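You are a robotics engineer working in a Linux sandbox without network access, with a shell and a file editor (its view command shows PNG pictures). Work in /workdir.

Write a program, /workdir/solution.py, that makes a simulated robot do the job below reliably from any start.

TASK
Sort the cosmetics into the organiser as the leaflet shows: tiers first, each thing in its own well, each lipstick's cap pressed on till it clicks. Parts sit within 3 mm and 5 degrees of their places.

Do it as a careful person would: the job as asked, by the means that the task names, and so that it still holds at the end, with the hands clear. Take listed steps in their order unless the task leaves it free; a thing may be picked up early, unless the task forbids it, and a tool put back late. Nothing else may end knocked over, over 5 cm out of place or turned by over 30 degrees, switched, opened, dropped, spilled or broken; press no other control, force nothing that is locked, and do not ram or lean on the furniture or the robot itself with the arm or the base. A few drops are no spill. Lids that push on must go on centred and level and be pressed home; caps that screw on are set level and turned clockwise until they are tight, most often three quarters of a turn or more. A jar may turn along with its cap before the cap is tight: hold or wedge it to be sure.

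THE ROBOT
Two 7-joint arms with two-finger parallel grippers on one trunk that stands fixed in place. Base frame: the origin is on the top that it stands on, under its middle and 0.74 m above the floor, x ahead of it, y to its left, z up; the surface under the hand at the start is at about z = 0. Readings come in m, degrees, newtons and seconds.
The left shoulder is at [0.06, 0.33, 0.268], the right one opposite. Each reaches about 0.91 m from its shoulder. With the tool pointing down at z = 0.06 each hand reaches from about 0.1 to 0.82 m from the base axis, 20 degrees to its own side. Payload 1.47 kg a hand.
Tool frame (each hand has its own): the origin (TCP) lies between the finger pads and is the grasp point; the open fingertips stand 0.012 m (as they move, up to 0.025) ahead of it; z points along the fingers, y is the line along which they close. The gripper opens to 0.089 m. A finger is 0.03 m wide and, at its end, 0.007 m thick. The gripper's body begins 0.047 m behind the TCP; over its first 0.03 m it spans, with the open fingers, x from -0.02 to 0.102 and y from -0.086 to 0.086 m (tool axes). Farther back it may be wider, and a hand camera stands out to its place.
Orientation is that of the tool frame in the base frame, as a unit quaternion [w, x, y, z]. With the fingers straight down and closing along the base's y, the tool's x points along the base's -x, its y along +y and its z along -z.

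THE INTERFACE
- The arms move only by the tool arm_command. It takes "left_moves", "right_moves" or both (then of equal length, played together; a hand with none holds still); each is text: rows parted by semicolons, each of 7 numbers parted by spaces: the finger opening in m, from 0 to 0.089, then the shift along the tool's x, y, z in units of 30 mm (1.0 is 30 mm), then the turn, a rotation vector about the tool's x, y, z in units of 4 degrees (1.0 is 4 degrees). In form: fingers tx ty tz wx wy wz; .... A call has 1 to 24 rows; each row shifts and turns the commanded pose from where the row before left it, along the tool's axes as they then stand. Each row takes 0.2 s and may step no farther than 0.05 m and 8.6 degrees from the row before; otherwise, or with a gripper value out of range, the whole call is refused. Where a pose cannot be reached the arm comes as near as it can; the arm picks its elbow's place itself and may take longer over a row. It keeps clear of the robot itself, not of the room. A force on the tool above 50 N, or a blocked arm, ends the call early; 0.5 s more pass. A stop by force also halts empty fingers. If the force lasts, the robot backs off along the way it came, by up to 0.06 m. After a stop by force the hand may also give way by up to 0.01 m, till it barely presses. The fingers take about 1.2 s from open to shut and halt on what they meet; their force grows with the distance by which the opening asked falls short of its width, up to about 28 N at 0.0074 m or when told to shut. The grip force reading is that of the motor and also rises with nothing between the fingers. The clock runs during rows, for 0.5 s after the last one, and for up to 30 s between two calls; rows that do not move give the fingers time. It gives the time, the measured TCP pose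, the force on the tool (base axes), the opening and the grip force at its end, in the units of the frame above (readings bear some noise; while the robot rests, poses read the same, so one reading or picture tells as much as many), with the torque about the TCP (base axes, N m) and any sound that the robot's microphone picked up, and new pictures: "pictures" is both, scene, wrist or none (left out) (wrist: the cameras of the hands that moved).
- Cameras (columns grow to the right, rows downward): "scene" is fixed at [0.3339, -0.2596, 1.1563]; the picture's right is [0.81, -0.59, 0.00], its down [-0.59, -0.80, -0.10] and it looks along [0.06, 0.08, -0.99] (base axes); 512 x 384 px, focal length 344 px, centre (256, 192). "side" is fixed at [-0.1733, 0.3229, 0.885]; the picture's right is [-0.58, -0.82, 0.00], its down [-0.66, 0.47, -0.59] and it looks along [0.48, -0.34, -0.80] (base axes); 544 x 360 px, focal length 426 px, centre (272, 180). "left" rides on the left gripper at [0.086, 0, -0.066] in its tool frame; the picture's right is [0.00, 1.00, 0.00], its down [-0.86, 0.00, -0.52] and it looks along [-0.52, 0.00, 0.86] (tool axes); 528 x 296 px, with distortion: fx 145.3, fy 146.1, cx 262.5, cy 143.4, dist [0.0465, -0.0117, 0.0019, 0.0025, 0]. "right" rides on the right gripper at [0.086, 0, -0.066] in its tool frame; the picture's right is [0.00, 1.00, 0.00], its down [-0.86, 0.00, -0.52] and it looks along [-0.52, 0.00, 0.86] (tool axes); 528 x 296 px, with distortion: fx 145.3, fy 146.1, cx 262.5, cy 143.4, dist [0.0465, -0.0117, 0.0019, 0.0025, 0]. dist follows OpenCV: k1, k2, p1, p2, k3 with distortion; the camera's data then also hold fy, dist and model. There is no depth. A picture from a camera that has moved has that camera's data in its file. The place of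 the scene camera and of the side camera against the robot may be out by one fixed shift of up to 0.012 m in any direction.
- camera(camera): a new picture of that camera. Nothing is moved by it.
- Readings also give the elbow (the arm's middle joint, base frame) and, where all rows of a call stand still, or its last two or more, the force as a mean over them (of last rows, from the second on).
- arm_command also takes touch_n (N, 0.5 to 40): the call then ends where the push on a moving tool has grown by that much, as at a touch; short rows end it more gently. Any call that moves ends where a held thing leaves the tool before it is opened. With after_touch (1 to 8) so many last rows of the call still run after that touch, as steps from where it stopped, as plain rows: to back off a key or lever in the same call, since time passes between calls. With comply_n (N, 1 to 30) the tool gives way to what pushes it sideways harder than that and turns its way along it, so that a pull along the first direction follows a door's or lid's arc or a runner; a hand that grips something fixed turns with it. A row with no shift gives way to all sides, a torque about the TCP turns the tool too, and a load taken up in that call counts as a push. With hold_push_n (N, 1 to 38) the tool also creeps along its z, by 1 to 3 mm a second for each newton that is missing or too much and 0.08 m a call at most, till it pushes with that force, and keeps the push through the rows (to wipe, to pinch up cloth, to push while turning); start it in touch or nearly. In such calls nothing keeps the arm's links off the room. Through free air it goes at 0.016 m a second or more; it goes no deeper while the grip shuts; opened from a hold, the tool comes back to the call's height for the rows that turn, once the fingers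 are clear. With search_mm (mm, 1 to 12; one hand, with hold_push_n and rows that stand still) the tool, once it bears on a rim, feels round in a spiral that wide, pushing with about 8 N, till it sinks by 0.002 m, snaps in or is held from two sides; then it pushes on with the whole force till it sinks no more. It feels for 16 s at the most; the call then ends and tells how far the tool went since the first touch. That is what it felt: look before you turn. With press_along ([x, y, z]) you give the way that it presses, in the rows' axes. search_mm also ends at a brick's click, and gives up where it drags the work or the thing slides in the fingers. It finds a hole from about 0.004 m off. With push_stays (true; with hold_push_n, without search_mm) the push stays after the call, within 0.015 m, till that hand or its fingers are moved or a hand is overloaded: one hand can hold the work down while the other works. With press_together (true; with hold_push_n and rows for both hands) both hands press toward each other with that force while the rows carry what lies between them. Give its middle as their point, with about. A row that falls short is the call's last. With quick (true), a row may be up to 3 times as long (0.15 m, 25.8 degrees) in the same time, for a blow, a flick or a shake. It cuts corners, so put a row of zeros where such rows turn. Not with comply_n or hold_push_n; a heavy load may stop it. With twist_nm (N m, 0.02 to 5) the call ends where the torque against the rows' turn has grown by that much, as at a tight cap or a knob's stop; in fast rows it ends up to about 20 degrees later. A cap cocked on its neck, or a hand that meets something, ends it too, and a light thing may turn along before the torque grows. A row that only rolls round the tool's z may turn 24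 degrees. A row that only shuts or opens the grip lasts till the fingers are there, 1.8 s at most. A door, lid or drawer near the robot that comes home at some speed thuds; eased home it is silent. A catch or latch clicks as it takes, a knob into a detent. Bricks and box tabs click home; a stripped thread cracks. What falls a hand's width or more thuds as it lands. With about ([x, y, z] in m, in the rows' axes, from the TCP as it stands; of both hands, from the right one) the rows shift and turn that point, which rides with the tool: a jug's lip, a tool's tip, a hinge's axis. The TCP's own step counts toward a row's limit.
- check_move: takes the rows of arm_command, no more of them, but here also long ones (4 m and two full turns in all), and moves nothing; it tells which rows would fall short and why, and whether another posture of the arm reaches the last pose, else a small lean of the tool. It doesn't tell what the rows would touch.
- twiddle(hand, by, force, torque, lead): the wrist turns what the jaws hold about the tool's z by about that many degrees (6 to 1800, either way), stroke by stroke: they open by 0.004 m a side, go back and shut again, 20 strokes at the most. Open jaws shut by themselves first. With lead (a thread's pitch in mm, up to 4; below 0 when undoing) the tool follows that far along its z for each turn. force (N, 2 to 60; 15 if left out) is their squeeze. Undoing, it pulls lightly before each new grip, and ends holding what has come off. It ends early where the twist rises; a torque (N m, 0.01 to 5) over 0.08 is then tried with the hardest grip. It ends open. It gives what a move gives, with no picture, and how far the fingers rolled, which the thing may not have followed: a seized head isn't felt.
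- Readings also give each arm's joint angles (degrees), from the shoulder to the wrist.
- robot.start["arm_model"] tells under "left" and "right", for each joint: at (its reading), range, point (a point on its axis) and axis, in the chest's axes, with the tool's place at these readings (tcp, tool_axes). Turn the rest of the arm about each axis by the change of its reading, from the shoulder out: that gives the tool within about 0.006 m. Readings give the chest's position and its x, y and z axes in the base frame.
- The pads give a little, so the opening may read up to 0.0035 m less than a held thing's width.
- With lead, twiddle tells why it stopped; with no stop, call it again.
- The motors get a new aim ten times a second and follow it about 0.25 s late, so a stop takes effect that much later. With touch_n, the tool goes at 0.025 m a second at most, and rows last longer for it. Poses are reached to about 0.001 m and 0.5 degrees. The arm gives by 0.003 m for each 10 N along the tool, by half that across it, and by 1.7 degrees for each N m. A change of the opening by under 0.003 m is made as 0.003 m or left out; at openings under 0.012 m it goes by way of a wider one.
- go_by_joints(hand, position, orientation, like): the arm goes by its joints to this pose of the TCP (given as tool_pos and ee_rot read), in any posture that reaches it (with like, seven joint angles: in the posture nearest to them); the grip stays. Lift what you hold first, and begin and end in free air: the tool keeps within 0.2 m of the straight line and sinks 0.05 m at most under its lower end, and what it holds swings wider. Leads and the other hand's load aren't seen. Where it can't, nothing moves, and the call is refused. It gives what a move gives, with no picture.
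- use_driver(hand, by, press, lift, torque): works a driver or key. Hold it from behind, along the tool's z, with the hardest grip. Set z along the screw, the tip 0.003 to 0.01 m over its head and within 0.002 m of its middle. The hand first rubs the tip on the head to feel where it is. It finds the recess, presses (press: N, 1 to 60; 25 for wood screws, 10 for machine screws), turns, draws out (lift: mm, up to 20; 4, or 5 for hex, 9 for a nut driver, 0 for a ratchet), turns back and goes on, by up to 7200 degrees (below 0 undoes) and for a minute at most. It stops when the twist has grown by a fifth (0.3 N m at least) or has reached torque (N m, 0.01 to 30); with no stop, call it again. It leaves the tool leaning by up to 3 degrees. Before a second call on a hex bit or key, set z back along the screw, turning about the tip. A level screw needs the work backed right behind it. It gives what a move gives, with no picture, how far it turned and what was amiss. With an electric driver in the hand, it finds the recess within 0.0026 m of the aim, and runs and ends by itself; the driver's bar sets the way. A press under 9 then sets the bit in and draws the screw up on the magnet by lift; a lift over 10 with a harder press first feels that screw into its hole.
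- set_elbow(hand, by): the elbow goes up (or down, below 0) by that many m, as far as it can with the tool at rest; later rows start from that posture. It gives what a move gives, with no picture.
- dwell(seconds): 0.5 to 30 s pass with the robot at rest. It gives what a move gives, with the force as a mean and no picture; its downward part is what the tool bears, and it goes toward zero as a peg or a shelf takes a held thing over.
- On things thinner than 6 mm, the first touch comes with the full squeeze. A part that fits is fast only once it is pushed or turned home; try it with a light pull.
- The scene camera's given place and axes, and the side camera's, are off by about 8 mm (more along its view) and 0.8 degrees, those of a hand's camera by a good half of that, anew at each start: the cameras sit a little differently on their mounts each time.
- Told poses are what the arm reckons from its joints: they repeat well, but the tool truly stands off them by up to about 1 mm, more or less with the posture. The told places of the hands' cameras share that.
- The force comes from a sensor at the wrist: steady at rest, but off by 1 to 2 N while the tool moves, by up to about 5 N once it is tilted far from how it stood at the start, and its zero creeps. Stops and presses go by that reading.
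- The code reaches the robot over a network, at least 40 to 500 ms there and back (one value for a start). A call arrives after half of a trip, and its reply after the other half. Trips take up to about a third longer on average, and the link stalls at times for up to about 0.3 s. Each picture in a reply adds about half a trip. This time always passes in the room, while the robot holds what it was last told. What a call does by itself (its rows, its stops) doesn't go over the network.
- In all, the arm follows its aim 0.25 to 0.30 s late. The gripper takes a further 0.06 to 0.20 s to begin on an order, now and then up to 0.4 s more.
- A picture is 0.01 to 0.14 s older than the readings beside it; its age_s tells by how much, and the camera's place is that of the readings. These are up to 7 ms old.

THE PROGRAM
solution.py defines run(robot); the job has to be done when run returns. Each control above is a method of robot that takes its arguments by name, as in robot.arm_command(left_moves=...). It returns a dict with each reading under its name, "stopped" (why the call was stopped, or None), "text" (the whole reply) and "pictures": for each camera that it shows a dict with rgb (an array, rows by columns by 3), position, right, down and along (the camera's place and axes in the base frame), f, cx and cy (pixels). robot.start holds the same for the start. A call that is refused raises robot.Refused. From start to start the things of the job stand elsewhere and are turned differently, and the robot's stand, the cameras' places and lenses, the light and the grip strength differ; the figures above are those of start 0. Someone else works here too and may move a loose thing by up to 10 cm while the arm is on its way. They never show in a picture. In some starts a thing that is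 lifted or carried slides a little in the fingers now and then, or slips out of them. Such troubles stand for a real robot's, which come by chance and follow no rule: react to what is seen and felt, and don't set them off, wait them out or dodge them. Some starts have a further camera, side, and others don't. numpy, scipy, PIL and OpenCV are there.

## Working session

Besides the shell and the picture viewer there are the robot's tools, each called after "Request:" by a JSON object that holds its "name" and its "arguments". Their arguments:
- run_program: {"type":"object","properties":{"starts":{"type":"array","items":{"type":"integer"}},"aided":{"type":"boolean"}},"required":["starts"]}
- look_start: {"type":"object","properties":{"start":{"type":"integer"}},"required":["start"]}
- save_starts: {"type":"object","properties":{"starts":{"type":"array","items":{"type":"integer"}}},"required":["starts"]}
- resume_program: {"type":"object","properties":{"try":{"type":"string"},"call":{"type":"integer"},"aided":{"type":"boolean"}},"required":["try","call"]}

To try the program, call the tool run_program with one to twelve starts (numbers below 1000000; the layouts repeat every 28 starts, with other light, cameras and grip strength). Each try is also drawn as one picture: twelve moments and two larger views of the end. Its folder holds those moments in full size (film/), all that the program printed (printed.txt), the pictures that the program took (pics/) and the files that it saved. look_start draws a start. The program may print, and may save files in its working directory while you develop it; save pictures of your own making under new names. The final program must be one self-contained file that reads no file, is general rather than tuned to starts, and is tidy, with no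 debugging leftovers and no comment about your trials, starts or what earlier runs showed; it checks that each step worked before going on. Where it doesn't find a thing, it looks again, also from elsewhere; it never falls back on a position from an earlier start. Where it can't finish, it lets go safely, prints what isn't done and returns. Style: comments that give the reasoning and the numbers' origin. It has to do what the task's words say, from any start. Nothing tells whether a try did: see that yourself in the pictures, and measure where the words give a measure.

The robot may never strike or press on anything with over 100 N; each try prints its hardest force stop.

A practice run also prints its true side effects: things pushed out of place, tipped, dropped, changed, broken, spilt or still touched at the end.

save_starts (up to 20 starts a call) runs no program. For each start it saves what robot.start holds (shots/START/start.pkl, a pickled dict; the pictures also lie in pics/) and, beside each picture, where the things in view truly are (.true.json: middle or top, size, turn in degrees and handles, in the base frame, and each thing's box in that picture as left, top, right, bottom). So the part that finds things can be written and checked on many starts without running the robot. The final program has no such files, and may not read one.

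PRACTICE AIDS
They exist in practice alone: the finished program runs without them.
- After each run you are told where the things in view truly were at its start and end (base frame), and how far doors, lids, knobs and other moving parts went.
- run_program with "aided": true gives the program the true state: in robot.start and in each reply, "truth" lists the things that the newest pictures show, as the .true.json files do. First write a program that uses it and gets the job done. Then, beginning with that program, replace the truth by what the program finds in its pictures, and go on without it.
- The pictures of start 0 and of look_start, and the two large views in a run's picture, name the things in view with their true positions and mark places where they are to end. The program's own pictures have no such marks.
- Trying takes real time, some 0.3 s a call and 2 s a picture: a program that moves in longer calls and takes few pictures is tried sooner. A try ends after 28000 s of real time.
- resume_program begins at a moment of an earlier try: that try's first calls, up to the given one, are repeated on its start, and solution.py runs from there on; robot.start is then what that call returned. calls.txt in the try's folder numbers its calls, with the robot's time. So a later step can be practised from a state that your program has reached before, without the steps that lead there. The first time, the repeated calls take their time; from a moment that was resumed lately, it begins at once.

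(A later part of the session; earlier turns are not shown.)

```bash
cd /workdir && ls -la . src dev && wc -l src/* && cat src/a_geometry.py src/b2_shapes.py src/b3_things.py src/b4_hand.py
```

```text
.:
total 52
drwxr-xr-x  9 agent agent  4096 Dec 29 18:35 .
drwxr-xr-x 22 root  root   4096 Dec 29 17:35 ..
drwxr-xr-x  2 agent agent  4096 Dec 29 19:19 dev
drwxr-xr-x  2 agent agent  4096 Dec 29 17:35 pics
drwxr-xr-x 21 agent agent  4096 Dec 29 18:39 runs
drwxr-xr-x 30 agent agent  4096 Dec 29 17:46 shots
-rw-r--r--  1 agent agent 12017 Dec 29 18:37 solution.py
drwxr-xr-x  2 agent agent  4096 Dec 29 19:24 src
drwxr-xr-x  3 agent agent  4096 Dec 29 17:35 start0
drwxr-xr-x  2 agent agent  4096 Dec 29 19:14 tmp
-rw-r--r--  1 agent agent   598 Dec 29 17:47 tools_m.py

dev:
total 7860
drwxr-xr-x 2 agent agent    4096 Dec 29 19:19 .
drwxr-xr-x 9 agent agent    4096 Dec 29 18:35 ..
-rw-r--r-- 1 agent agent    2218 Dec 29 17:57 P1.pkl
-rw-r--r-- 1 agent agent    3139 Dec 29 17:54 ba.py
-rw-r--r-- 1 agent agent   32177 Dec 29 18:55 cal1.pkl
-rw-r--r-- 1 agent agent   37853 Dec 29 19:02 cal2.pkl
-rw-r--r-- 1 agent agent   41505 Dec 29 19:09 cal3.pkl
-rw-r--r-- 1 agent agent    2904 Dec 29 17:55 cal_l.pkl
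-rw-r--r-- 1 agent agent    4056 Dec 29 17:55 cal_r.pkl
-rw-r--r-- 1 agent agent    2756 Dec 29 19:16 close.py
-rw-r--r-- 1 agent agent 7767118 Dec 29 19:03 cols.pkl
-rw-r--r-- 1 agent agent    3322 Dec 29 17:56 ef.py
-rw-r--r-- 1 agent agent    2692 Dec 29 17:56 f1.py
-rw-r--r-- 1 agent agent    1097 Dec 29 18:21 f2.py
-rw-r--r-- 1 agent agent     793 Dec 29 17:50 geo.py
-rw-r--r-- 1 agent agent     589 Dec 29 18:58 gt.py
-rw-r--r-- 1 agent agent    1502 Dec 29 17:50 head0.py
-rw-r--r-- 1 agent agent    2660 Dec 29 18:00 head1.py
-rw-r--r-- 1 agent agent    5387 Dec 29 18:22 head2.py
-rw-r--r-- 1 agent agent    1187 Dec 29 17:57 ik.py
-rw-r--r-- 1 agent agent     248 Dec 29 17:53 l4.py
-rw-r--r-- 1 agent agent     452 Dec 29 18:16 l8.py
-rw-r--r-- 1 agent agent    1120 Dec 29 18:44 logs.py
-rw-r--r-- 1 agent agent     985 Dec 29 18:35 rec.py
-rw-r--r-- 1 agent agent     908 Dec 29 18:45 t1.py
-rw-r--r-- 1 agent agent     364 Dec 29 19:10 t10.py
-rw-r--r-- 1 agent agent    1712 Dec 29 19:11 t11.py
-rw-r--r-- 1 agent agent     675 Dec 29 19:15 t12.py
-rw-r--r-- 1 agent agent    1719 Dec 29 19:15 t13.py
-rw-r--r-- 1 agent agent    1903 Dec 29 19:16 t14.py
-rw-r--r-- 1 agent agent    1168 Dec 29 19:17 t15.py
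-rw-r--r-- 1 agent agent     554 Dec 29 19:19 t16.py
-rw-r--r-- 1 agent agent     581 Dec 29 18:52 t2.py
-rw-r--r-- 1 agent agent    1296 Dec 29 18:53 t3.py
-rw-r--r-- 1 agent agent    2084 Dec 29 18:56 t4.py
-rw-r--r-- 1 agent agent     433 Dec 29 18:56 t5.py
-rw-r--r-- 1 agent agent     440 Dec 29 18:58 t6.py
-rw-r--r-- 1 agent agent    1820 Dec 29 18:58 t7.py
-rw-r--r-- 1 agent agent    1793 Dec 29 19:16 t8.py
-rw-r--r-- 1 agent agent    1214 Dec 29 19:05 t9.py
-rw-r--r-- 1 agent agent    1282 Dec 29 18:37 t_survey.py
-rw-r--r-- 1 agent agent     925 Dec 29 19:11 vw.py

src:
total 92
drwxr-xr-x 2 agent agent  4096 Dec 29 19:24 .
drwxr-xr-x 9 agent agent  4096 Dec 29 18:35 ..
-rw-r--r-- 1 agent agent  2444 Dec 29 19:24 a_geometry.py
-rw-r--r-- 1 agent agent  3651 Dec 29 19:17 b1_paints.py
-rw-r--r-- 1 agent agent  8043 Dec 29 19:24 b2_shapes.py
-rw-r--r-- 1 agent agent  4681 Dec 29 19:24 b3_things.py
-rw-r--r-- 1 agent agent  1732 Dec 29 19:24 b4_hand.py
-rw-r--r-- 1 agent agent 18070 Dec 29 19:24 c_vision.py
-rw-r--r-- 1 agent agent  9073 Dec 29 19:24 d_arm.py
-rw-r--r-- 1 agent agent  8486 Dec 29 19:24 e_scene.py
-rw-r--r-- 1 agent agent  8743 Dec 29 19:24 f_plan.py
   87 src/a_geometry.py
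   61 src/b1_paints.py
  154 src/b2_shapes.py
   84 src/b3_things.py
   35 src/b4_hand.py
  353 src/c_vision.py
  181 src/d_arm.py
  160 src/e_scene.py
  171 src/f_plan.py
 1286 total
"""Sorts the cosmetics into the organiser: tiers, then the rows from the back, then the caps.

Every thing has a small model (outline and colours). The hand cameras' pictures are searched for
it by colour, and its edges then give its place to a few tenths of a millimetre. The same models
tell which way of holding a thing leaves the fingers room. Each part goes through one loop: look,
grip, look, carry, look, feel it home, let go, look.

Lengths are in mm and angles in degrees, except where the robot is spoken to. A pose is a 4 x 4
matrix in the base frame.
"""
import cv2
import numpy as np
from scipy.spatial.transform import Rotation


# ---------------------------------------------------------------------------------------------
# Poses
# ---------------------------------------------------------------------------------------------

def make_pose(position=(0, 0, 0), axes=None):
    pose = np.eye(4)
    pose[:3, 3] = position
    if axes is not None:
        pose[:3, :3] = axes
    return pose


def shift(x=0.0, y=0.0, z=0.0):
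    return make_pose((x, y, z))


def turn(x=0.0, y=0.0, z=0.0):
    """The pose of a rotation vector."""
    return make_pose(axes=cv2.Rodrigues(np.radians([x, y, z]))[0])


def inverse(pose):
    return make_pose(-pose[:3, 3] @ pose[:3, :3], pose[:3, :3].T)


def transform(pose, points):
    return points @ pose[:3, :3].T + pose[:3, 3]


def rotation_vector(pose):
    return np.degrees(Rotation.from_matrix(pose[:3, :3]).as_rotvec())


def heading(vector):
    return np.degrees(np.arctan2(vector[1], vector[0]))


def wrap(angle):
    return (angle + 180) % 360 - 180


def unit(vectors):
    return vectors / (np.linalg.norm(vectors, axis=-1, keepdims=True) + 1e-12)


def gap(a, b):
    """How far two poses lie apart: (distance, angle)."""
    between = inverse(a) @ b
    return np.linalg.norm(between[:3, 3]), np.linalg.norm(rotation_vector(between))


def tool_pose(position, yaw, lean=0.0):
    """Fingers down. At yaw 0 the camera is on the robot's side; a lean above 0 lowers it."""
    return shift(*position) @ turn(z=yaw) @ turn(y=180 - lean)


def tool_yaw(pose):
    return heading(pose[:3, 1]) - 90


class Trouble(Exception):
    """A step didn't work; whoever catches this looks again and tries anew."""


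class Lost(Trouble):
    """A body isn't where it was thought to be."""

    def __init__(self, message, body):
        super().__init__(message)
        self.body = body


# ---------------------------------------------------------------------------------------------
# Shapes
# ---------------------------------------------------------------------------------------------

class Shape:
    """A solid swept round an outline, which is a point for round things or else a rectangle.

    The profile goes up the outside and over the top. Its rows are (offset from the outline,
    height, colour from there to the next row). With a crimp, the outline is drawn out along x
    toward the top, as on a tube. Marks are further edges, each a pair of points and tangents.
    A border is a band so wide round the top's outline that must not have the top's colour.
    """

    CELL, APRON = 0.5, 40.0     # the grid of the distance table, and how far it reaches out

    def __init__(self, profile, half=(0, 0), corner=0, crimp=0, marks=(), border=0):
        self.half, self.corner, self.crimp = np.array(half, float), corner, crimp
        self.rows = np.array([row[:2] for row in profile], float)
        self.paints = [row[2] for row in profile[:-1]]
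        self.height = self.rows[:, 1].max()
        self.radius = self.rows[:, 0].max()
        self.round = not self.half.any()
        self.reach = np.hypot(np.linalg.norm(self.half) + self.radius + crimp, self.height / 2)
        self.spacing = 3.0 if self.round else 8.0
        self._make_skin(border)
        self._make_edges(marks)
        self._make_table()

    def _half_at(self, z):
        drawn = np.interp(z, [self.rows[-3, 1], self.height], [0, self.crimp]) if self.crimp else 0
        return self.half[0] + drawn, self.half[1]

    def ring(self, offset, z, count=None, spacing=None):
        """Evenly spaced points round the solid, and their level normals."""
        corner = max(self.corner + offset, 0.01)
        angles = np.radians(np.add.outer([0, 90, 180, 270], np.linspace(0, 90, 19))).ravel()
        normals = np.c_[np.cos(angles), np.sin(angles)]
        signs = np.repeat([[1, 1], [-1, 1], [-1, -1], [1, -1]], 19, axis=0)
        loop = np.c_[signs * (np.add(self._half_at(z), offset) - corner) + corner * normals, normals]
        loop = np.r_[loop, loop[:1]]
        along = np.r_[0, np.cumsum(np.linalg.norm(np.diff(loop[:, :2], axis=0), axis=1))]
        count = count or max(3, round(along[-1] / spacing))
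        stops = (np.arange(count) + 0.5) / count * along[-1]
        x, y, nx, ny = (np.interp(stops, along, column) for column in loop.T)
        return np.c_[x, y, np.full(count, z)], unit(np.c_[nx, ny, np.zeros(count)])

    def _make_skin(self, border):
        """Points spread over the surface, each with its normal, its area and its paint."""
        spacing = 4.5 if self.round else self.half.min() / 3.5
        skin, bands = [], list(zip(self.rows, self.rows[1:], self.paints))
        if border:
            bands.append((np.array([border, self.height]), np.array([1, self.height]),
                          "not " + self.paints[-1]))
        for start, end, paint in bands:
            length, (out, up) = np.linalg.norm(end - start), unit(end - start)
            count = max(1, round(length / spacing))
            for offset, z in start + np.outer((np.arange(count) + 0.5) / count, end - start):
                points, level = self.ring(offset, z, spacing=spacing)
                area = np.linalg.norm(points[1] - points[0]) * length / count
                skin.append(np.c_[points, level * up + [0, 0, -out],
                                  np.tile([area, PAINT_INDEX[paint]], (len(points), 1))])
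        skin = np.vstack(skin)
        self.skin, self.normals = skin[:, :3], skin[:, 3:6]
        self.areas, self.skin_paints = skin[:, 6], skin[:, 7].astype(int)

    def _make_edges(self, marks):
        """Rings where the paint changes or the profile bends, and the marks."""
        edges, ways = list(marks), unit(np.diff(self.rows, axis=0))
        for k in range(len(self.rows) - 1):
            if self.rows[k, 0] + self.half.min() > 0 and (
                    k == 0 or self.paints[k] != self.paints[k - 1] or ways[k] @ ways[k - 1] < 0.8):
                points, level = self.ring(*self.rows[k], spacing=self.spacing)
                edges.append((points, np.cross([0, 0, 1], level)))
        self.edge_points, self.edge_tangents = (np.vstack(part) for part in zip(*edges))
        rings = np.array([self.ring(*row, count=48)[0] for row in self.rows])
        self.hull = rings[:, ::2].reshape(-1, 3)
        tall = (np.diff(self.rows[:, 1]) > 2.5) & self.round
        self.walls = rings[:-1][tall], rings[1:][tall]

    def _make_table(self):
        """The signed distance from the surface, over offset and height."""
        self.origin = np.array([-self.half.min(), -self.APRON])
        size = ((np.array([self.radius, self.height]) + self.APRON - self.origin) / self.CELL)
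        inside = np.zeros(size[::-1].astype(int), np.uint8)
        outline = np.r_[[[self.origin[0], self.rows[0, 1]]], self.rows]
        cv2.fillPoly(inside, [np.round((outline - self.origin) / self.CELL).astype(np.int32)], 1)
        self.table = self.CELL * (cv2.distanceTransform(1 - inside, cv2.DIST_L2, 5)
                                  - cv2.distanceTransform(inside, cv2.DIST_L2, 5) + inside)

    def offset(self, points):
        half_x, half_y = self._half_at(points[..., 2])
        x, y = abs(points[..., 0]) - half_x + self.corner, abs(points[..., 1]) - half_y + self.corner
        return (np.hypot(np.maximum(x, 0), np.maximum(y, 0))
                + np.minimum(np.maximum(x, y), 0) - self.corner)

    def distance(self, points):
        cells = (np.stack([self.offset(points), points[..., 2]], -1) - self.origin) / self.CELL
        kept = np.clip(np.round(cells), 0, np.subtract(self.table.shape[::-1], 1)).astype(int)
        beyond = np.maximum(abs(cells - kept).max(-1) - 0.5, 0)
        return self.table[kept[..., 1], kept[..., 0]] + self.CELL * beyond

    def edges(self, eye):
        """Edge points and tangents as seen from the eye: the fixed ones and the walls' outline."""
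        lower, upper = self.walls
        across = np.roll(lower + upper, -1, axis=1) - np.roll(lower + upper, 1, axis=1)
        facing = (np.cross(across, upper - lower) * (eye - lower)).sum(-1)
        following = np.roll(facing, -1, axis=1)
        points, tangents = [self.edge_points], [self.edge_tangents]
        for wall, k in zip(*np.nonzero(facing * following < 0)):
            part = facing[wall, k] / (facing[wall, k] - following[wall, k])
            line = line_mark(*((1 - part) * ring[wall, k] + part * ring[wall, (k + 1) % 48]
                               for ring in (lower, upper)), spacing=self.spacing)
            points.append(line[0])
            tangents.append(line[1])
        return np.vstack(points), np.vstack(tangents)


def line_mark(start, end, spacing):
    way = np.subtract(end, start)
    count = max(1, round(np.linalg.norm(way) / spacing))
    return start + np.outer((np.arange(count) + 0.5) / count, way), np.tile(unit(way), (count, 1))


def circle_mark(x, z, radius):
    angles = np.linspace(0, 2 * np.pi, 20, endpoint=False)
    out = np.c_[np.cos(angles), np.sin(angles), 0 * angles]
    return [x, 0, z] + radius * out, np.cross([0, 0, 1], out)


class Body:
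    """A thing of the job: its shape, and its pose once it has been found."""

    def __init__(self, name, shape, holder=None, seat=None):
        self.name, self.shape = name, shape
        self.holder, self.seat = holder, seat    # the body that it belongs in, and its pose in that
        self.pose = None
        self.done = False

    def centre(self, pose=None):
        return transform(self.pose if pose is None else pose, np.array([0, 0, self.shape.height / 2]))

    def top(self):
        return transform(self.pose, self.shape.hull)[:, 2].max()

    def distance(self, points):
        return self.shape.distance(transform(inverse(self.pose), points))

    def upright(self):
        return self.pose[2, 2] > 0.9

    def home(self):
        return self.holder.pose @ self.seat


# ---------------------------------------------------------------------------------------------
# The things of the job. Sizes were measured in close pictures from the hand cameras, and the
# wells' depths by touch. Which thing goes where is read off the leaflet.
# ---------------------------------------------------------------------------------------------

def bottle(*rows, crimp=0):
    """A round thing from (radius, height, colour) rows, closed at the foot and on top."""
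    return Shape([(0, 0, rows[0][2]), *rows, (0, rows[-1][1])], crimp=crimp)


def lipstick(paint):
    bullet = paint + " bullet"
    return bottle((10.5, 0, paint), (10.5, 34, paint), (7.8, 34, "any"), (7.8, 52, "any"),
                  (5.9, 52, bullet), (5.8, 62, bullet), (1.8, 70, bullet))


def cap(paint):
    return Shape([(0, 40, "any"), (8.4, 40, "any"), (8.4, 0, paint), (10.5, 0, paint),
                  (10.5, 42, paint), (0, 42)])


COSMETICS = {
    "tube": bottle((13, 0, "red"), (13, 17, "yellow"), (0.8, 98, "yellow"), crimp=16),
    "aloe": bottle((17.5, 0, "aloe"), (17.5, 83, "green"), (13.5, 87, "green"), (13.5, 112, "green")),
    "mascara": bottle((9.5, 0, "navy"), (9.5, 61, "any"), (9.5, 96, "silver")),
    "blusher": bottle((11.7, 0, "rose"), (11.7, 50, "any"), (11.4, 64, "rust"), (10.2, 65, "rust"),
                      (15.6, 88.5, "rust"), (12.7, 97.3, "rust"), (7.6, 102, "rust")),
    "kabuki": bottle((15, 0, "black"), (15, 34, "any"), (15, 48, "peach"), (13.6, 48.8, "peach"),
                     (19.5, 71.5, "peach"), (15.8, 79, "peach"), (10, 83, "peach")),
    "cologne": bottle((12.5, 0, "teal"), (12.5, 45.6, "teal"), (8.7, 50.4, "any"), (8.7, 72, "silver")),
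    "primer": bottle((14, 0, "orange"), (14, 56, "orange"), (10.5, 60.3, "blue"), (10.5, 84, "blue")),
    "foundation": bottle((16, 0, "beige"), (16, 52, "beige"), (11.6, 57, "black"), (11.6, 86, "black")),
    "milk": bottle((18, 0, "white"), (18, 58.3, "white"), (13, 63.6, "white"), (13, 84, "white")),
    "red lipstick": lipstick("red"),
    "pink lipstick": lipstick("pink"),
    "purple lipstick": lipstick("purple"),
    "glitter": bottle((15.5, 0, "rose"), (15.5, 22.4, "gold"), (15.5, 37, "gold")),
    "wax": bottle((18.5, 0, "grey"), (18.5, 25.5, "black"), (18.5, 40, "black")),
}

# How far over its foot the fingertips take each thing, best first: high enough to stay out of
# the well, and where the pads meet a straight part. Brushes are taken by their handles.
TIP_HEIGHTS = {
    "tube": (50, 58), "aloe": (91, 60), "mascara": (68, 45), "blusher": (35, 60), "kabuki": (22, 50),
    "cologne": (53, 28), "primer": (63, 36), "foundation": (62, 32), "milk": (42, 66),
    "lipstick": (20,), "glitter": (20,), "wax": (22,), "cap": (20,),
}

# Each tier: its height, its wells' depth, its slot's y in the base, and its wells from left to
# right. In a tier's frame, and the base's, x runs to the right and the labels face -y.
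TIERS = {
    "low tier": (25, 16, -50.6, ["red lipstick", "pink lipstick", "purple lipstick", "glitter", "wax"]),
    "middle tier": (40, 20, 0.0, ["cologne", "primer", "foundation", "milk"]),
    "high tier": (55, 24, 50.6, ["tube", "aloe", "mascara", "blusher", "kabuki"]),
}
WELL_PLAY = 0.7        # a well's radius over that of its thing's foot
BASE_FLOOR = 10.0
CAP_SEAT = 34.0        # a cap's mouth over its lipstick's foot, once it has clicked


def wells(names):
    return zip(np.linspace(-97.5, 97.5, len(names)), names)


def tier(height, names):
    return Shape([(0, 0, "ochre"), (0, height, "ochre"), (-23, height)], half=(125, 23),
                 marks=[circle_mark(x, height, COSMETICS[name].rows[1, 0] + WELL_PLAY)
                        for x, name in wells(names)])


BASE = Shape([(0, 0, "stone"), (0, 22, "stone"), (-9, 22, "stone"), (-9, BASE_FLOOR, "stone"),
              (-83.2, BASE_FLOOR)], half=(134.8, 83.2), border=30,
             marks=[line_mark((-115, y, 22), (115, y, 22), 10) for y in (-26.8, -23.8, 23.8, 26.8)])
BLUE_TRAY = Shape([(-5, 0, "sky"), (0, 26, "sky"), (-5, 26, "sky"), (-10, 3, "sky"), (-80, 3)],
                  half=(144, 80), corner=32, border=30)
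DARK_TRAY = Shape([(-3, 0, "maroon"), (0, 14, "maroon"), (-4, 14, "maroon"), (-7, 4, "maroon"), (-74, 4)],
                  half=(138.5, 74), corner=23, border=30)
# The leaflet is the face of a slab that takes in its stand. It leans back by 30.
LEAFLET = Shape([(0, 0, "any"), (0, 100, "paper"), (-150, 100)], half=(210, 150))
LEAFLET_REST = shift(z=130) @ turn(x=60) @ shift(z=-100)
# The robot's own camera mast and the feet of its arms.
MAST, ARM_FOOT = bottle((45, 0, "any"), (45, 600, "any")), bottle((65, 0, "any"), (65, 330, "any"))


# ---------------------------------------------------------------------------------------------
# The hand, as balls (x, y, z, radius) in the tool frame
# ---------------------------------------------------------------------------------------------

WIDEST = 89.0
CAMERA = make_pose((86.45, 0, -66)) @ turn(y=-31.14) @ turn(z=90)


def fingertip(opening):
    """How far the tips stand ahead of the TCP: each finger swings on links 55 long."""
    return np.sqrt(55 ** 2 - (opening / 2 - 9) ** 2) - 29.9


def balls(start, end, radius, half_width):
    """A slab of balls between two (y, z) points, and its mirror image."""
    count = int(np.linalg.norm(np.subtract(end, start)) / (1.3 * radius)) + 2
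    across = np.linspace(radius - half_width, half_width - radius, int(1.4 * half_width / radius) + 1)
    return [(x, side * y, z, radius) for y, z in np.linspace(start, end, count)
            for x in across for side in (-1, 1)]


def finger_balls(opening):
    y, z = opening / 2, fingertip(opening)
    return np.array(balls((y + 3.5, z - 3.5), (y + 3.5, z - 38), 3.6, 15.5)      # the pad's plate
                    + balls((y + 5, z - 15), (y + 8, z - 35), 4, 15.5)           # its back
                    + balls((y + 9, z - 36), (y + 26, z - 61), 8, 16)            # the finger's root
                    + balls((y + 26, z - 61), (35, -91), 8, 16)                  # outer link
                    + balls((y + 11, z - 46), (20, -76), 7, 19))                 # inner link


HOUSING = np.array(balls((0, -67), (30, -67), 20, 20) + balls((0, -105), (15, -105), 38, 38)
                   + [(x, y, -67, 20) for x in (30, 56, 82) for y in (-32, 0, 32)]
                   + [(0, 0, z, 50) for z in (-150, -200, -250)])
```

```bash
cd /workdir && cat src/b1_paints.py src/c_vision.py
```

```text
# ---------------------------------------------------------------------------------------------
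# Colours. They are medians over many pictures, each balanced on the table's wood. The fourth
# figure is the scatter against that of the wood: small, glossy things mirror what is round them.
# ---------------------------------------------------------------------------------------------

PAINTS = {
    "wood": (150, 113, 86, 1), "ochre": (150, 112, 69, 1.2), "stone": (180, 168, 170, 1),
    "sky": (100, 135, 172, 1.5), "maroon": (62, 42, 50, 1.5), "paper": (188, 181, 190, 1),
    "red": (160, 45, 52, 2.2), "pink": (205, 130, 165, 1.8), "purple": (92, 52, 122, 2.2),
    "red bullet": (100, 35, 42, 2.2), "pink bullet": (135, 70, 94, 2),
    "purple bullet": (74, 38, 62, 2.2), "gold": (115, 102, 66, 2),
    "yellow": (145, 111, 48, 2), "aloe": (62, 90, 62, 2.2), "green": (46, 120, 48, 2.2),
    "navy": (33, 33, 76, 2.2), "silver": (103, 105, 115, 1.3), "rose": (99, 65, 87, 1.6),
    "rust": (130, 61, 53, 1.6), "black": (39, 39, 44, 1.5), "peach": (150, 112, 91, 1.2),
    "teal": (50, 98, 110, 2), "orange": (130, 65, 45, 2.2), "blue": (49, 85, 164, 2),
    "beige": (100, 74, 61, 1.3), "white": (150, 141, 152, 1), "grey": (80, 88, 102, 1.3),
}
GLOSSY = ("red", "pink", "purple", "rose", "teal", "orange", "grey", "black")
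BACKGROUNDS = ("wood", "ochre", "stone", "sky", "maroon")
# Colours are compared by brightness, warmth and greenness, taken from logarithms so that shade
# changes the first alone. Their tables are so fine that the wood spans a few cells each way.
COLOUR_AXES = np.array([[1 / 3, 1 / 3, 1 / 3], [0.5, 0, -0.5], [-0.5, 1, -0.5]])
COLOUR_START, COLOUR_STEP = np.array([2.6, -1, -0.9]), np.array([0.2, 0.03, 0.02])
COLOUR_CELLS = 17, 66, 90
BLACK_LEVEL = 8.0


def colour_codes(logs):
    cells = np.clip((logs @ COLOUR_AXES.T - COLOUR_START) / COLOUR_STEP + 0.5,
                    0, np.subtract(COLOUR_CELLS, 1)).astype(int)
    return np.ravel_multi_index(np.moveaxis(cells, -1, 0), COLOUR_CELLS)


def colour_odds(red, green, blue, scatter):
    """The log likelihood of every colour code for a paint, in light or shade, pale or deep."""
    middle = COLOUR_AXES @ np.log(np.add([red, green, blue], BLACK_LEVEL))
    away = np.indices(COLOUR_CELLS).reshape(3, -1).T * COLOUR_STEP + COLOUR_START - middle
    paler = 0.11 * scatter * middle * [0, 1, 1]
    spread = np.diag([0.36, 0.042 * scatter, 0.021 * scatter]) ** 2 + np.outer(paler, paler)
    squares = (away @ np.linalg.inv(spread) * away).sum(1)
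    return -5.5 * np.log1p(squares / 8) - 0.5 * np.log(np.linalg.det(spread))


def colour_evidence():
    """From -1 to 1: how much more a colour looks like a paint than like anything behind it."""
    odds = {name: colour_odds(*paint) for name, paint in PAINTS.items()}
    for name in GLOSSY:       # seen steeply from above, their sides half mirror the blue tray
        for part in (0.25, 0.5):
            blend = (1 - part) * np.array(PAINTS[name][:3]) + part * np.array(PAINTS["sky"][:3])
            odds[name] = np.maximum(odds[name], colour_odds(*blend * (1 - 0.9 * part), 1.8))
    table = {"any": 0 * odds["wood"]}
    for name in PAINTS:
        rivals = [odds[other] for other in BACKGROUNDS
                  if other != name and not (other == "stone" and name in ("paper", "white"))]
        table[name] = np.tanh((odds[name] - np.maximum(np.max(rivals, 0), 0.5)) / 3)
    table.update({"not " + name: -table[name] for name in BACKGROUNDS + ("paper",)})
    return {name: k for k, name in enumerate(table)}, np.array(list(table.values()), np.float32)


PAINT_INDEX, EVIDENCE = colour_evidence()

# ---------------------------------------------------------------------------------------------
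# Seeing
# ---------------------------------------------------------------------------------------------

RAY_STOPS = np.r_[2.5, 4, np.arange(6, 40, 3), np.arange(42, 190, 6)]


class View:
    """One picture of a hand camera, undistorted, with the place that it was taken from."""

    def __init__(self, arm):
        picture = arm.reply["pictures"][arm.side]
        self.arm, self.width = arm, arm.width()
        self.lens = np.array([[picture["f"], 0, picture["cx"]],
                              [0, picture["fy"], picture["cy"]], [0, 0, 1]])
        self.size = picture["rgb"].shape[1::-1]
        maps = cv2.initUndistortRectifyMap(self.lens, np.array(picture["dist"]), None, self.lens,
                                           self.size, cv2.CV_32FC1)
        self.rgb = cv2.remap(picture["rgb"], *maps, cv2.INTER_CUBIC, borderMode=cv2.BORDER_REPLICATE)
        self.framed = ((maps[0] > 2) & (maps[0] < self.size[0] - 3)
                       & (maps[1] > 2) & (maps[1] < self.size[1] - 3))
        # The camera's axes are told with more digits than the tool's.
        axes = Rotation.from_matrix(np.transpose(
            [picture[key] for key in ("right", "down", "along")])).as_matrix()
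        self.tool = make_pose(arm.pose()[:3, 3], axes @ CAMERA[:3, :3].T)
        # In logarithms an edge is as strong in shadow as in light.
        self.smooth = cv2.GaussianBlur(self.rgb.astype(np.float32), (0, 0), 0.7)
        self.logs = np.log(self.smooth + 20)
        across, down = (cv2.Sobel(self.logs, -1, *order, scale=1 / 8) for order in ((1, 0), (0, 1)))
        self.grain = np.stack([(across ** 2 - down ** 2).sum(-1), 2 * (across * down).sum(-1)], -1)
        self.refresh()

    def aim(self):
        self.camera = self.tool @ self.arm.mount
        self.eye = self.camera[:3, 3]
        self.matrix = self.lens @ inverse(self.camera)[:3]

    def refresh(self):
        """Works out what depends on the camera's mount and tint."""
        self.aim()
        self.codes = colour_codes(np.log((self.smooth + BLACK_LEVEL) * self.arm.tint))
        hidden = np.pad(~self.framed[3:-3, 3:-3], 3, constant_values=True).astype(np.uint8)
        hand = finger_balls(self.width)
        pixels, depths = self.project(transform(self.tool, hand[:, :3]))
        for pixel, depth, radius in zip(pixels, depths, hand[:, 3]):
            size = radius * self.lens[0, 0] / depth + self.arm.doubt
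            cv2.circle(hidden, (round(pixel[0]), round(pixel[1])), round(size), 1, -1)
        housing = self.project(transform(self.tool, np.array([[37.0, 0, -52]])))[0][0, 1]
        hidden[int(housing - 2 * self.arm.doubt):] = 1
        self.clear = hidden == 0

    def project(self, points):
        seen = points @ self.matrix[:, :3].T + self.matrix[:, 3]
        depths = np.maximum(seen[..., 2], 10)
        return np.where(seen[..., 2:] > 10, seen[..., :2] / depths[..., None], -99), depths

    def cells(self, points):
        """The row and column that each point falls on; what is outside falls on the frame."""
        pixels = self.project(points)[0] + 0.5
        return (np.clip(pixels[..., 1], 0, self.size[1] - 1).astype(int),
                np.clip(pixels[..., 0], 0, self.size[0] - 1).astype(int))

    def normals(self, points, tangents):
        way = unit(self.project(points + 0.1 * tangents)[0] - self.project(points)[0])
        return np.stack([way[..., 1], -way[..., 0]], -1)


def white_balance(views):
    """The gains that give the table its usual colour: it is the commonest one near that."""
    grid = np.stack(np.meshgrid(np.arange(100, 560, 12), np.arange(-700, 600, 12), [0]), -1)
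    samples = []
    for view in views:
        cells = view.cells(grid)
        near = np.linalg.norm(grid - view.eye, axis=-1) < 500
        samples.append(np.log(view.smooth[cells][view.clear[cells] & near] + BLACK_LEVEL))
    away = np.vstack(samples) - np.log(np.add(PAINTS["wood"][:3], BLACK_LEVEL))
    hues, cast = away - away.mean(1, keepdims=True), np.zeros(3)
    for width in (0.15, 0.1, 0.07, 0.05, 0.05):
        weights = np.exp(-0.5 * ((hues - cast) ** 2).sum(1) / width ** 2)
        cast = np.average(hues, 0, weights)
    return np.exp(-np.average(away, 0, weights))


def bare_table(views, points):
    """From -1 to 1: how sure it is that wood shows at these points, in the two best views."""
    evidence = [np.full(points.shape[:-1], -1.0)] * 2
    for view in views:
        cells = view.cells(points)
        near = np.linalg.norm(points - view.eye, axis=-1) < 650
        evidence.append(np.where(view.clear[cells] & near,
                                 EVIDENCE[PAINT_INDEX["wood"], view.codes[cells]], -1))
    return np.sort(evidence, axis=0)[-2:].mean(0)


def rough_mount(views):
    """The camera's place to 2 mm, from where the open fingers stand in its pictures.

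    The black fingers are all that is dark in every picture. Points just inside their outline
    are compared with points just outside it, for each shift of the camera.
    """
    light = np.percentile([view.logs.mean(2) for view in views], 80, axis=0)
    light = np.minimum(light, np.median(light) - 0.3).astype(np.float32)
    view = views[0]
    y, z = view.width / 2 + 0.6, fingertip(view.width)
    corners = [(-14, y, z - 36), (-14, y, z - 2), (14, y + 0.5, z - 1.2),
               (14, y + 6, z - 1.2), (15.5, y + 7.5, z - 20)]
    points, tangents = (np.vstack(part) for part in zip(*(
        line_mark(start, end, 2.0) for start, end in zip(corners, corners[1:]))))
    points, tangents = np.r_[points, points * [1, -1, 1]], np.r_[tangents, tangents * [-1, 1, -1]]
    points = transform(view.tool, points)
    across = view.normals(points, tangents @ view.tool[:3, :3].T)
    grid = np.stack(np.meshgrid(*[np.arange(-6, 7)] * 3), -1).reshape(-1, 1, 3)
    best = np.zeros(3)
    for step in (3.0, 1.0, 0.25):
        shifts = best + step * grid
        pixels = view.project(points - shifts @ view.camera[:3, :3].T)[0]
        outside, inside = (cv2.remap(light, (pixels + side * (1 + step) * across).astype(np.float32),
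                                     None, cv2.INTER_LINEAR) for side in (1, -1))
        best = shifts[(outside - inside).sum(1).argmax(), 0]
    return view.arm.mount @ shift(*best)


def transform_all(poses, points):
    return points @ poses[:, :3, :3].transpose(0, 2, 1) + poses[:, None, :3, 3]


class Sighting:
    """The parts of a body that a view would show if the body stood at about this pose."""

    def __init__(self, view, body, pose, others):
        self.view, self.body, self.pose, shape = view, body, pose, body.shape
        eye = transform(inverse(pose), view.eye)
        centre = body.centre(pose)
        way = unit(view.eye - centre)
        self.blockers = [other for other in others if other is not body and np.linalg.norm(
            np.cross(way, other.centre() - centre)) < shape.reach + other.shape.reach]
        facing = (shape.normals * unit(eye - shape.skin)).sum(1)
        chosen = np.nonzero(facing > 0.15)[0]
        chosen = chosen[self._visible(shape.skin[chosen])]
        self.skin, self.paints = shape.skin[chosen], shape.skin_paints[chosen]
        depths = view.project(transform(pose, self.skin))[1]
        self.pixel_counts = (shape.areas * facing)[chosen] * (view.lens[0, 0] / depths) ** 2
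        points, tangents = shape.edges(eye)
        chosen = self._visible(points)
        self.points, self.tangents = points[chosen], tangents[chosen]
        self.across = view.normals(transform(pose, self.points), self.tangents @ pose[:3, :3].T)
        self.scale = view.lens[0, 0] / np.maximum(
            np.linalg.norm(eye - self.points, axis=1), 100)        # pixels per mm

    def _visible(self, local):
        points = transform(self.pose, local)
        visible = self.view.clear[self.view.cells(points)] & (points[:, 2] > -20)
        rays = points[:, None] + RAY_STOPS[:, None] * unit(self.view.eye - points)[:, None]
        own = transform(inverse(self.pose), rays[visible])
        visible[visible] = self.body.shape.distance(own).min(1) > -0.7
        for other in self.blockers:
            visible[visible] = other.distance(rays[visible]).min(1) > 1.0
        return visible

    def rate(self, poses):
        """For each pose: the sums of colour and of edge evidence, and their weights."""
        view = self.view
        cells = view.cells(transform_all(poses, self.skin))
        colour = (EVIDENCE[self.paints, view.codes[cells]] * view.clear[cells]) @ self.pixel_counts
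        cells = view.cells(transform_all(poses, self.points))
        x, y = self.across.T
        power = np.maximum((view.grain[cells] * np.c_[x * x - y * y, 2 * x * y]).sum(-1), 0)
        edge = (power / (power + EDGE_POWER) * view.clear[cells]) @ self.scale ** 2
        return np.array([colour, edge]), np.array([self.pixel_counts.sum(), (self.scale ** 2).sum()])

    def measure(self, pose, reach):
        """Finds each edge point's edge within so many pixels, to a fraction of a pixel.

        Gives the points in the body's frame, the pixels found, their normals and their weights.
        """
        view, points = self.view, transform(pose, self.points)
        pixels = view.project(points)[0]
        across = view.normals(points, self.tangents @ pose[:3, :3].T)
        steps = np.arange(-reach - 1, reach + 1.01, 0.5)
        strip = (pixels[:, None, None] + steps[:, None, None] * across[:, None, None]
                 + np.array([-0.8, 0, 0.8])[:, None] * (across @ [[0, 1], [-1, 0]])[:, None, None])
        strip = strip.reshape(len(points), -1, 2).astype(np.float32)
        values = cv2.remap(view.logs, strip, None, cv2.INTER_CUBIC)
        values = np.exp(0.7 * values).reshape(len(points), len(steps), 3, 3).mean(2)
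        slope = np.linalg.norm(values[:, 2:] - values[:, :-2], axis=2)
        before, at, after, steps = slope[:, :-2], slope[:, 1:-1], slope[:, 2:], steps[2:-2]
        merit = ((at > before) & (at >= after)) * np.sqrt(at) * np.exp(-1.4 * (steps / reach) ** 2)
        best = np.arange(len(points)), merit.argmax(1)
        before, at, after = before[best], at[best], after[best]
        offsets = steps[best[1]] + 0.25 * (before - after) / np.minimum(before - 2 * at + after, -1e-6)
        contrast = at / (0.7 * np.linalg.norm(values[:, len(steps) // 2 + 2], axis=1) / np.sqrt(3))
        weights = np.clip(contrast / 0.12 - 0.15, 0, 1) * (merit[best] > 0)
        return self.points, pixels + offsets[:, None] * across, across, weights


EDGE_POWER = 0.05 ** 2


def sightings(views, body, pose, others, most=8):
    """Sightings from the nearest views that show some of the body."""
    centre = body.centre(pose)
    found = []
    for view in sorted(views, key=lambda view: np.linalg.norm(view.eye - centre)):
        hull = transform(pose, body.shape.hull)
        if len(found) < most and view.clear[view.cells(hull)].mean() > 0.15:
            sighting = Sighting(view, body, pose, others)
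            if len(sighting.points) >= 8:
                found.append(sighting)
    return found


def likeness(seen, poses):
    """How well the pictures agree with each pose: colour from -1 to 1 and edges from 0 to 1."""
    if not seen:
        return np.zeros((2, len(poses)))
    sums, weights = (sum(part) for part in zip(*(sighting.rate(poses) for sighting in seen)))
    return sums / (weights + [30, 3])[:, None]       # a glimpse of a few pixels counts for little


def twists(values):
    """Poses from rows of a shift and a rotation vector."""
    poses = np.tile(np.eye(4), (len(values), 1, 1))
    poses[:, :3, 3] = values[:, :3]
    poses[:, :3, :3] = Rotation.from_rotvec(np.radians(values[:, 3:])).as_matrix()
    return poses


def twist(values):
    return twists(values[None])[0]


def spread_out(cells, yaws):
    """A pose at every cell for every yaw."""
    return twists(np.c_[np.repeat(cells, len(yaws), axis=0), np.zeros((len(cells) * len(yaws), 2)),
                        np.tile(yaws, len(cells))])


def spins(body, pose):
    """Whether turning the body about an upright changes its look."""
    return not body.shape.round or body.shape.crimp > 0 or abs(pose[2, 2]) < 0.9


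def on_table(body, pose, span):
    """The freedom of a body that rests on something level: a frame, and how far the body may be
    out along and about that frame's axes."""
    yaw = min(np.degrees(span / (body.shape.crimp or body.shape.reach)), 40) * spins(body, pose)
    return shift(*body.centre(pose)), np.array([span, span, 0, 0, 0, yaw])


def settle(seen, pose, freedom):
    """The likest pose within a freedom, by grids that grow finer."""
    frame, spans = freedom
    grid = np.stack(np.meshgrid(*[np.arange(-3, 4) if span else [0] for span in spans]), -1)
    best, steps = np.zeros(6), spans / 3
    while True:
        values = best + grid.reshape(-1, 6) * steps
        poses = frame @ twists(values) @ (inverse(frame) @ pose)
        colour, edge = likeness(seen, poses)
        # Coarse steps may straddle an edge. Of two poses that look alike the nearer one wins.
        k = (colour + edge * min(1.5, 3 / steps[:3].max())
             - 0.02 * ((values / (spans + 1e-9)) ** 2).sum(1)).argmax()
        if steps[:3].max() < 1:
            return poses[k]
        best, steps = values[k], steps / 2.2


def slopes_of(view, points, across):
    """How each edge point's pixel moves along its normal as the point moves."""
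    pixels, depths = view.project(points)
    rows = view.matrix[:, :3]
    return (across @ rows[:2] - np.outer((across * pixels).sum(1), rows[2])) / depths[:, None], pixels


def twist_rows(slopes, points, frame):
    """The same for a shift (mm) and a turn (degrees) of the points in this frame."""
    moments = np.radians(np.cross(points - frame[:3, 3], slopes))
    return np.c_[slopes @ frame[:3, :3], moments @ frame[:3, :3]]


def adjust(seen, freedoms, arm=None, reaches=(2.5, 2, 1.5)):
    """Moves bodies, and the camera of the arm if one is given, till the edges fit best.

    freedoms maps each body to its freedom. Changes the bodies' poses and the arm's mount.
    """
    order = {body: 6 * k for k, body in enumerate(freedoms)}
    sigmas = np.concatenate([sigma for _, sigma in freedoms.values()]
                            + [[2, 2, 2, 0.7, 0.7, 0.7] if arm else np.zeros(6)])
    starts, mount = {body: body.pose for body in freedoms}, arm and arm.mount
    values = np.zeros(len(sigmas))
    for number, reach in enumerate(reaches):
        edges = [sighting.measure(sighting.body.pose, reach) for sighting in seen]
        for tolerance in (4, 1.5, 0.6) if number == 0 else (0.5, 0.35):
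            normal, pull = np.eye(len(sigmas)), -values
            for sighting, (local, found, across, weights) in zip(seen, edges):
                view, body = sighting.view, sighting.body
                points = transform(body.pose, local)
                slopes, pixels = slopes_of(view, points, across)
                misses = ((found - pixels) * across).sum(1)
                weights = weights / (1 + (misses / tolerance) ** 2)
                columns = np.r_[order[body]:order[body] + 6, -6:0]
                rows = np.c_[twist_rows(slopes, points, freedoms[body][0]),
                             -twist_rows(slopes, points, view.camera)] * sigmas[columns]
                # Neighbouring points err together, so each counts as if 0.7 pixels out.
                normal[np.ix_(columns, columns)] += rows.T * weights @ rows / 0.7 ** 2
                pull[columns] += rows.T * weights @ misses / 0.7 ** 2
            values = values + np.linalg.solve(normal, pull)
            for body, (frame, _) in freedoms.items():
                change = twist((values * sigmas)[order[body]:order[body] + 6])
                body.pose = frame @ change @ inverse(frame) @ starts[body]
            if arm:
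                arm.mount = mount @ twist((values * sigmas)[-6:])
                for sighting in seen:
                    sighting.view.aim()


def candidates(views, body, rest, cells, yaws, count):
    """The few places among the cells (x, y, z of the floor) that look most like the body.

    rest is the body's pose over a cell. First the upright over each cell is tested for any of
    the body's colours, then the best cells are tested with its whole skin at every turn.
    """
    shape = body.shape
    top = transform(rest, shape.hull)[:, 2].max()
    palette = EVIDENCE[[PAINT_INDEX[paint] for paint in set(shape.paints) - {"any"}]].max(0)
    probes = cells[:, None] + np.outer([0.35, 0.6, 0.9], [0, 0, top])
    sums, weights = 0, 0.3
    for view in views:
        at = view.cells(probes)
        weight = view.clear[at] * (300 / np.linalg.norm(probes - view.eye, axis=-1)) ** 4
        sums, weights = sums + (palette[view.codes[at]] * weight).sum(1), weights + weight.sum(1)
    cells = cells[np.argsort(-sums / weights)[:min(1500, 12000 // len(yaws))]]
    places = spread_out(cells, yaws)
    poses = places @ rest
    few = np.searchsorted(np.cumsum(shape.areas), (np.arange(90) + 0.5) / 90 * shape.areas.sum())
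    points = transform_all(poses, shape.skin[few]).astype(np.float32)
    normals = (shape.normals[few] @ poses[:, :3, :3].transpose(0, 2, 1)).astype(np.float32)
    sums, weights = 0, 2.0
    for view in views:
        at, way = view.cells(points), view.eye.astype(np.float32) - points
        length = np.sqrt(np.einsum("ijk,ijk->ij", way, way))
        weight = view.clear[at] * np.maximum(np.einsum("ijk,ijk->ij", normals, way), 0) / length
        weight *= (300 / length) ** 3
        sums = sums + (EVIDENCE[shape.skin_paints[few], view.codes[at]] * weight).sum(1)
        weights = weights + weight.sum(1)
    merits, best = sums / weights, []
    apart = 1.5 * max(shape.half.min(), shape.radius)
    while len(best) < count and merits.max() > -0.5:
        k = merits.argmax()
        best.append(poses[k])
        merits[np.linalg.norm(places[:, :3, 3] - places[k, :3, 3], axis=1) < apart] = -1
    return best
```

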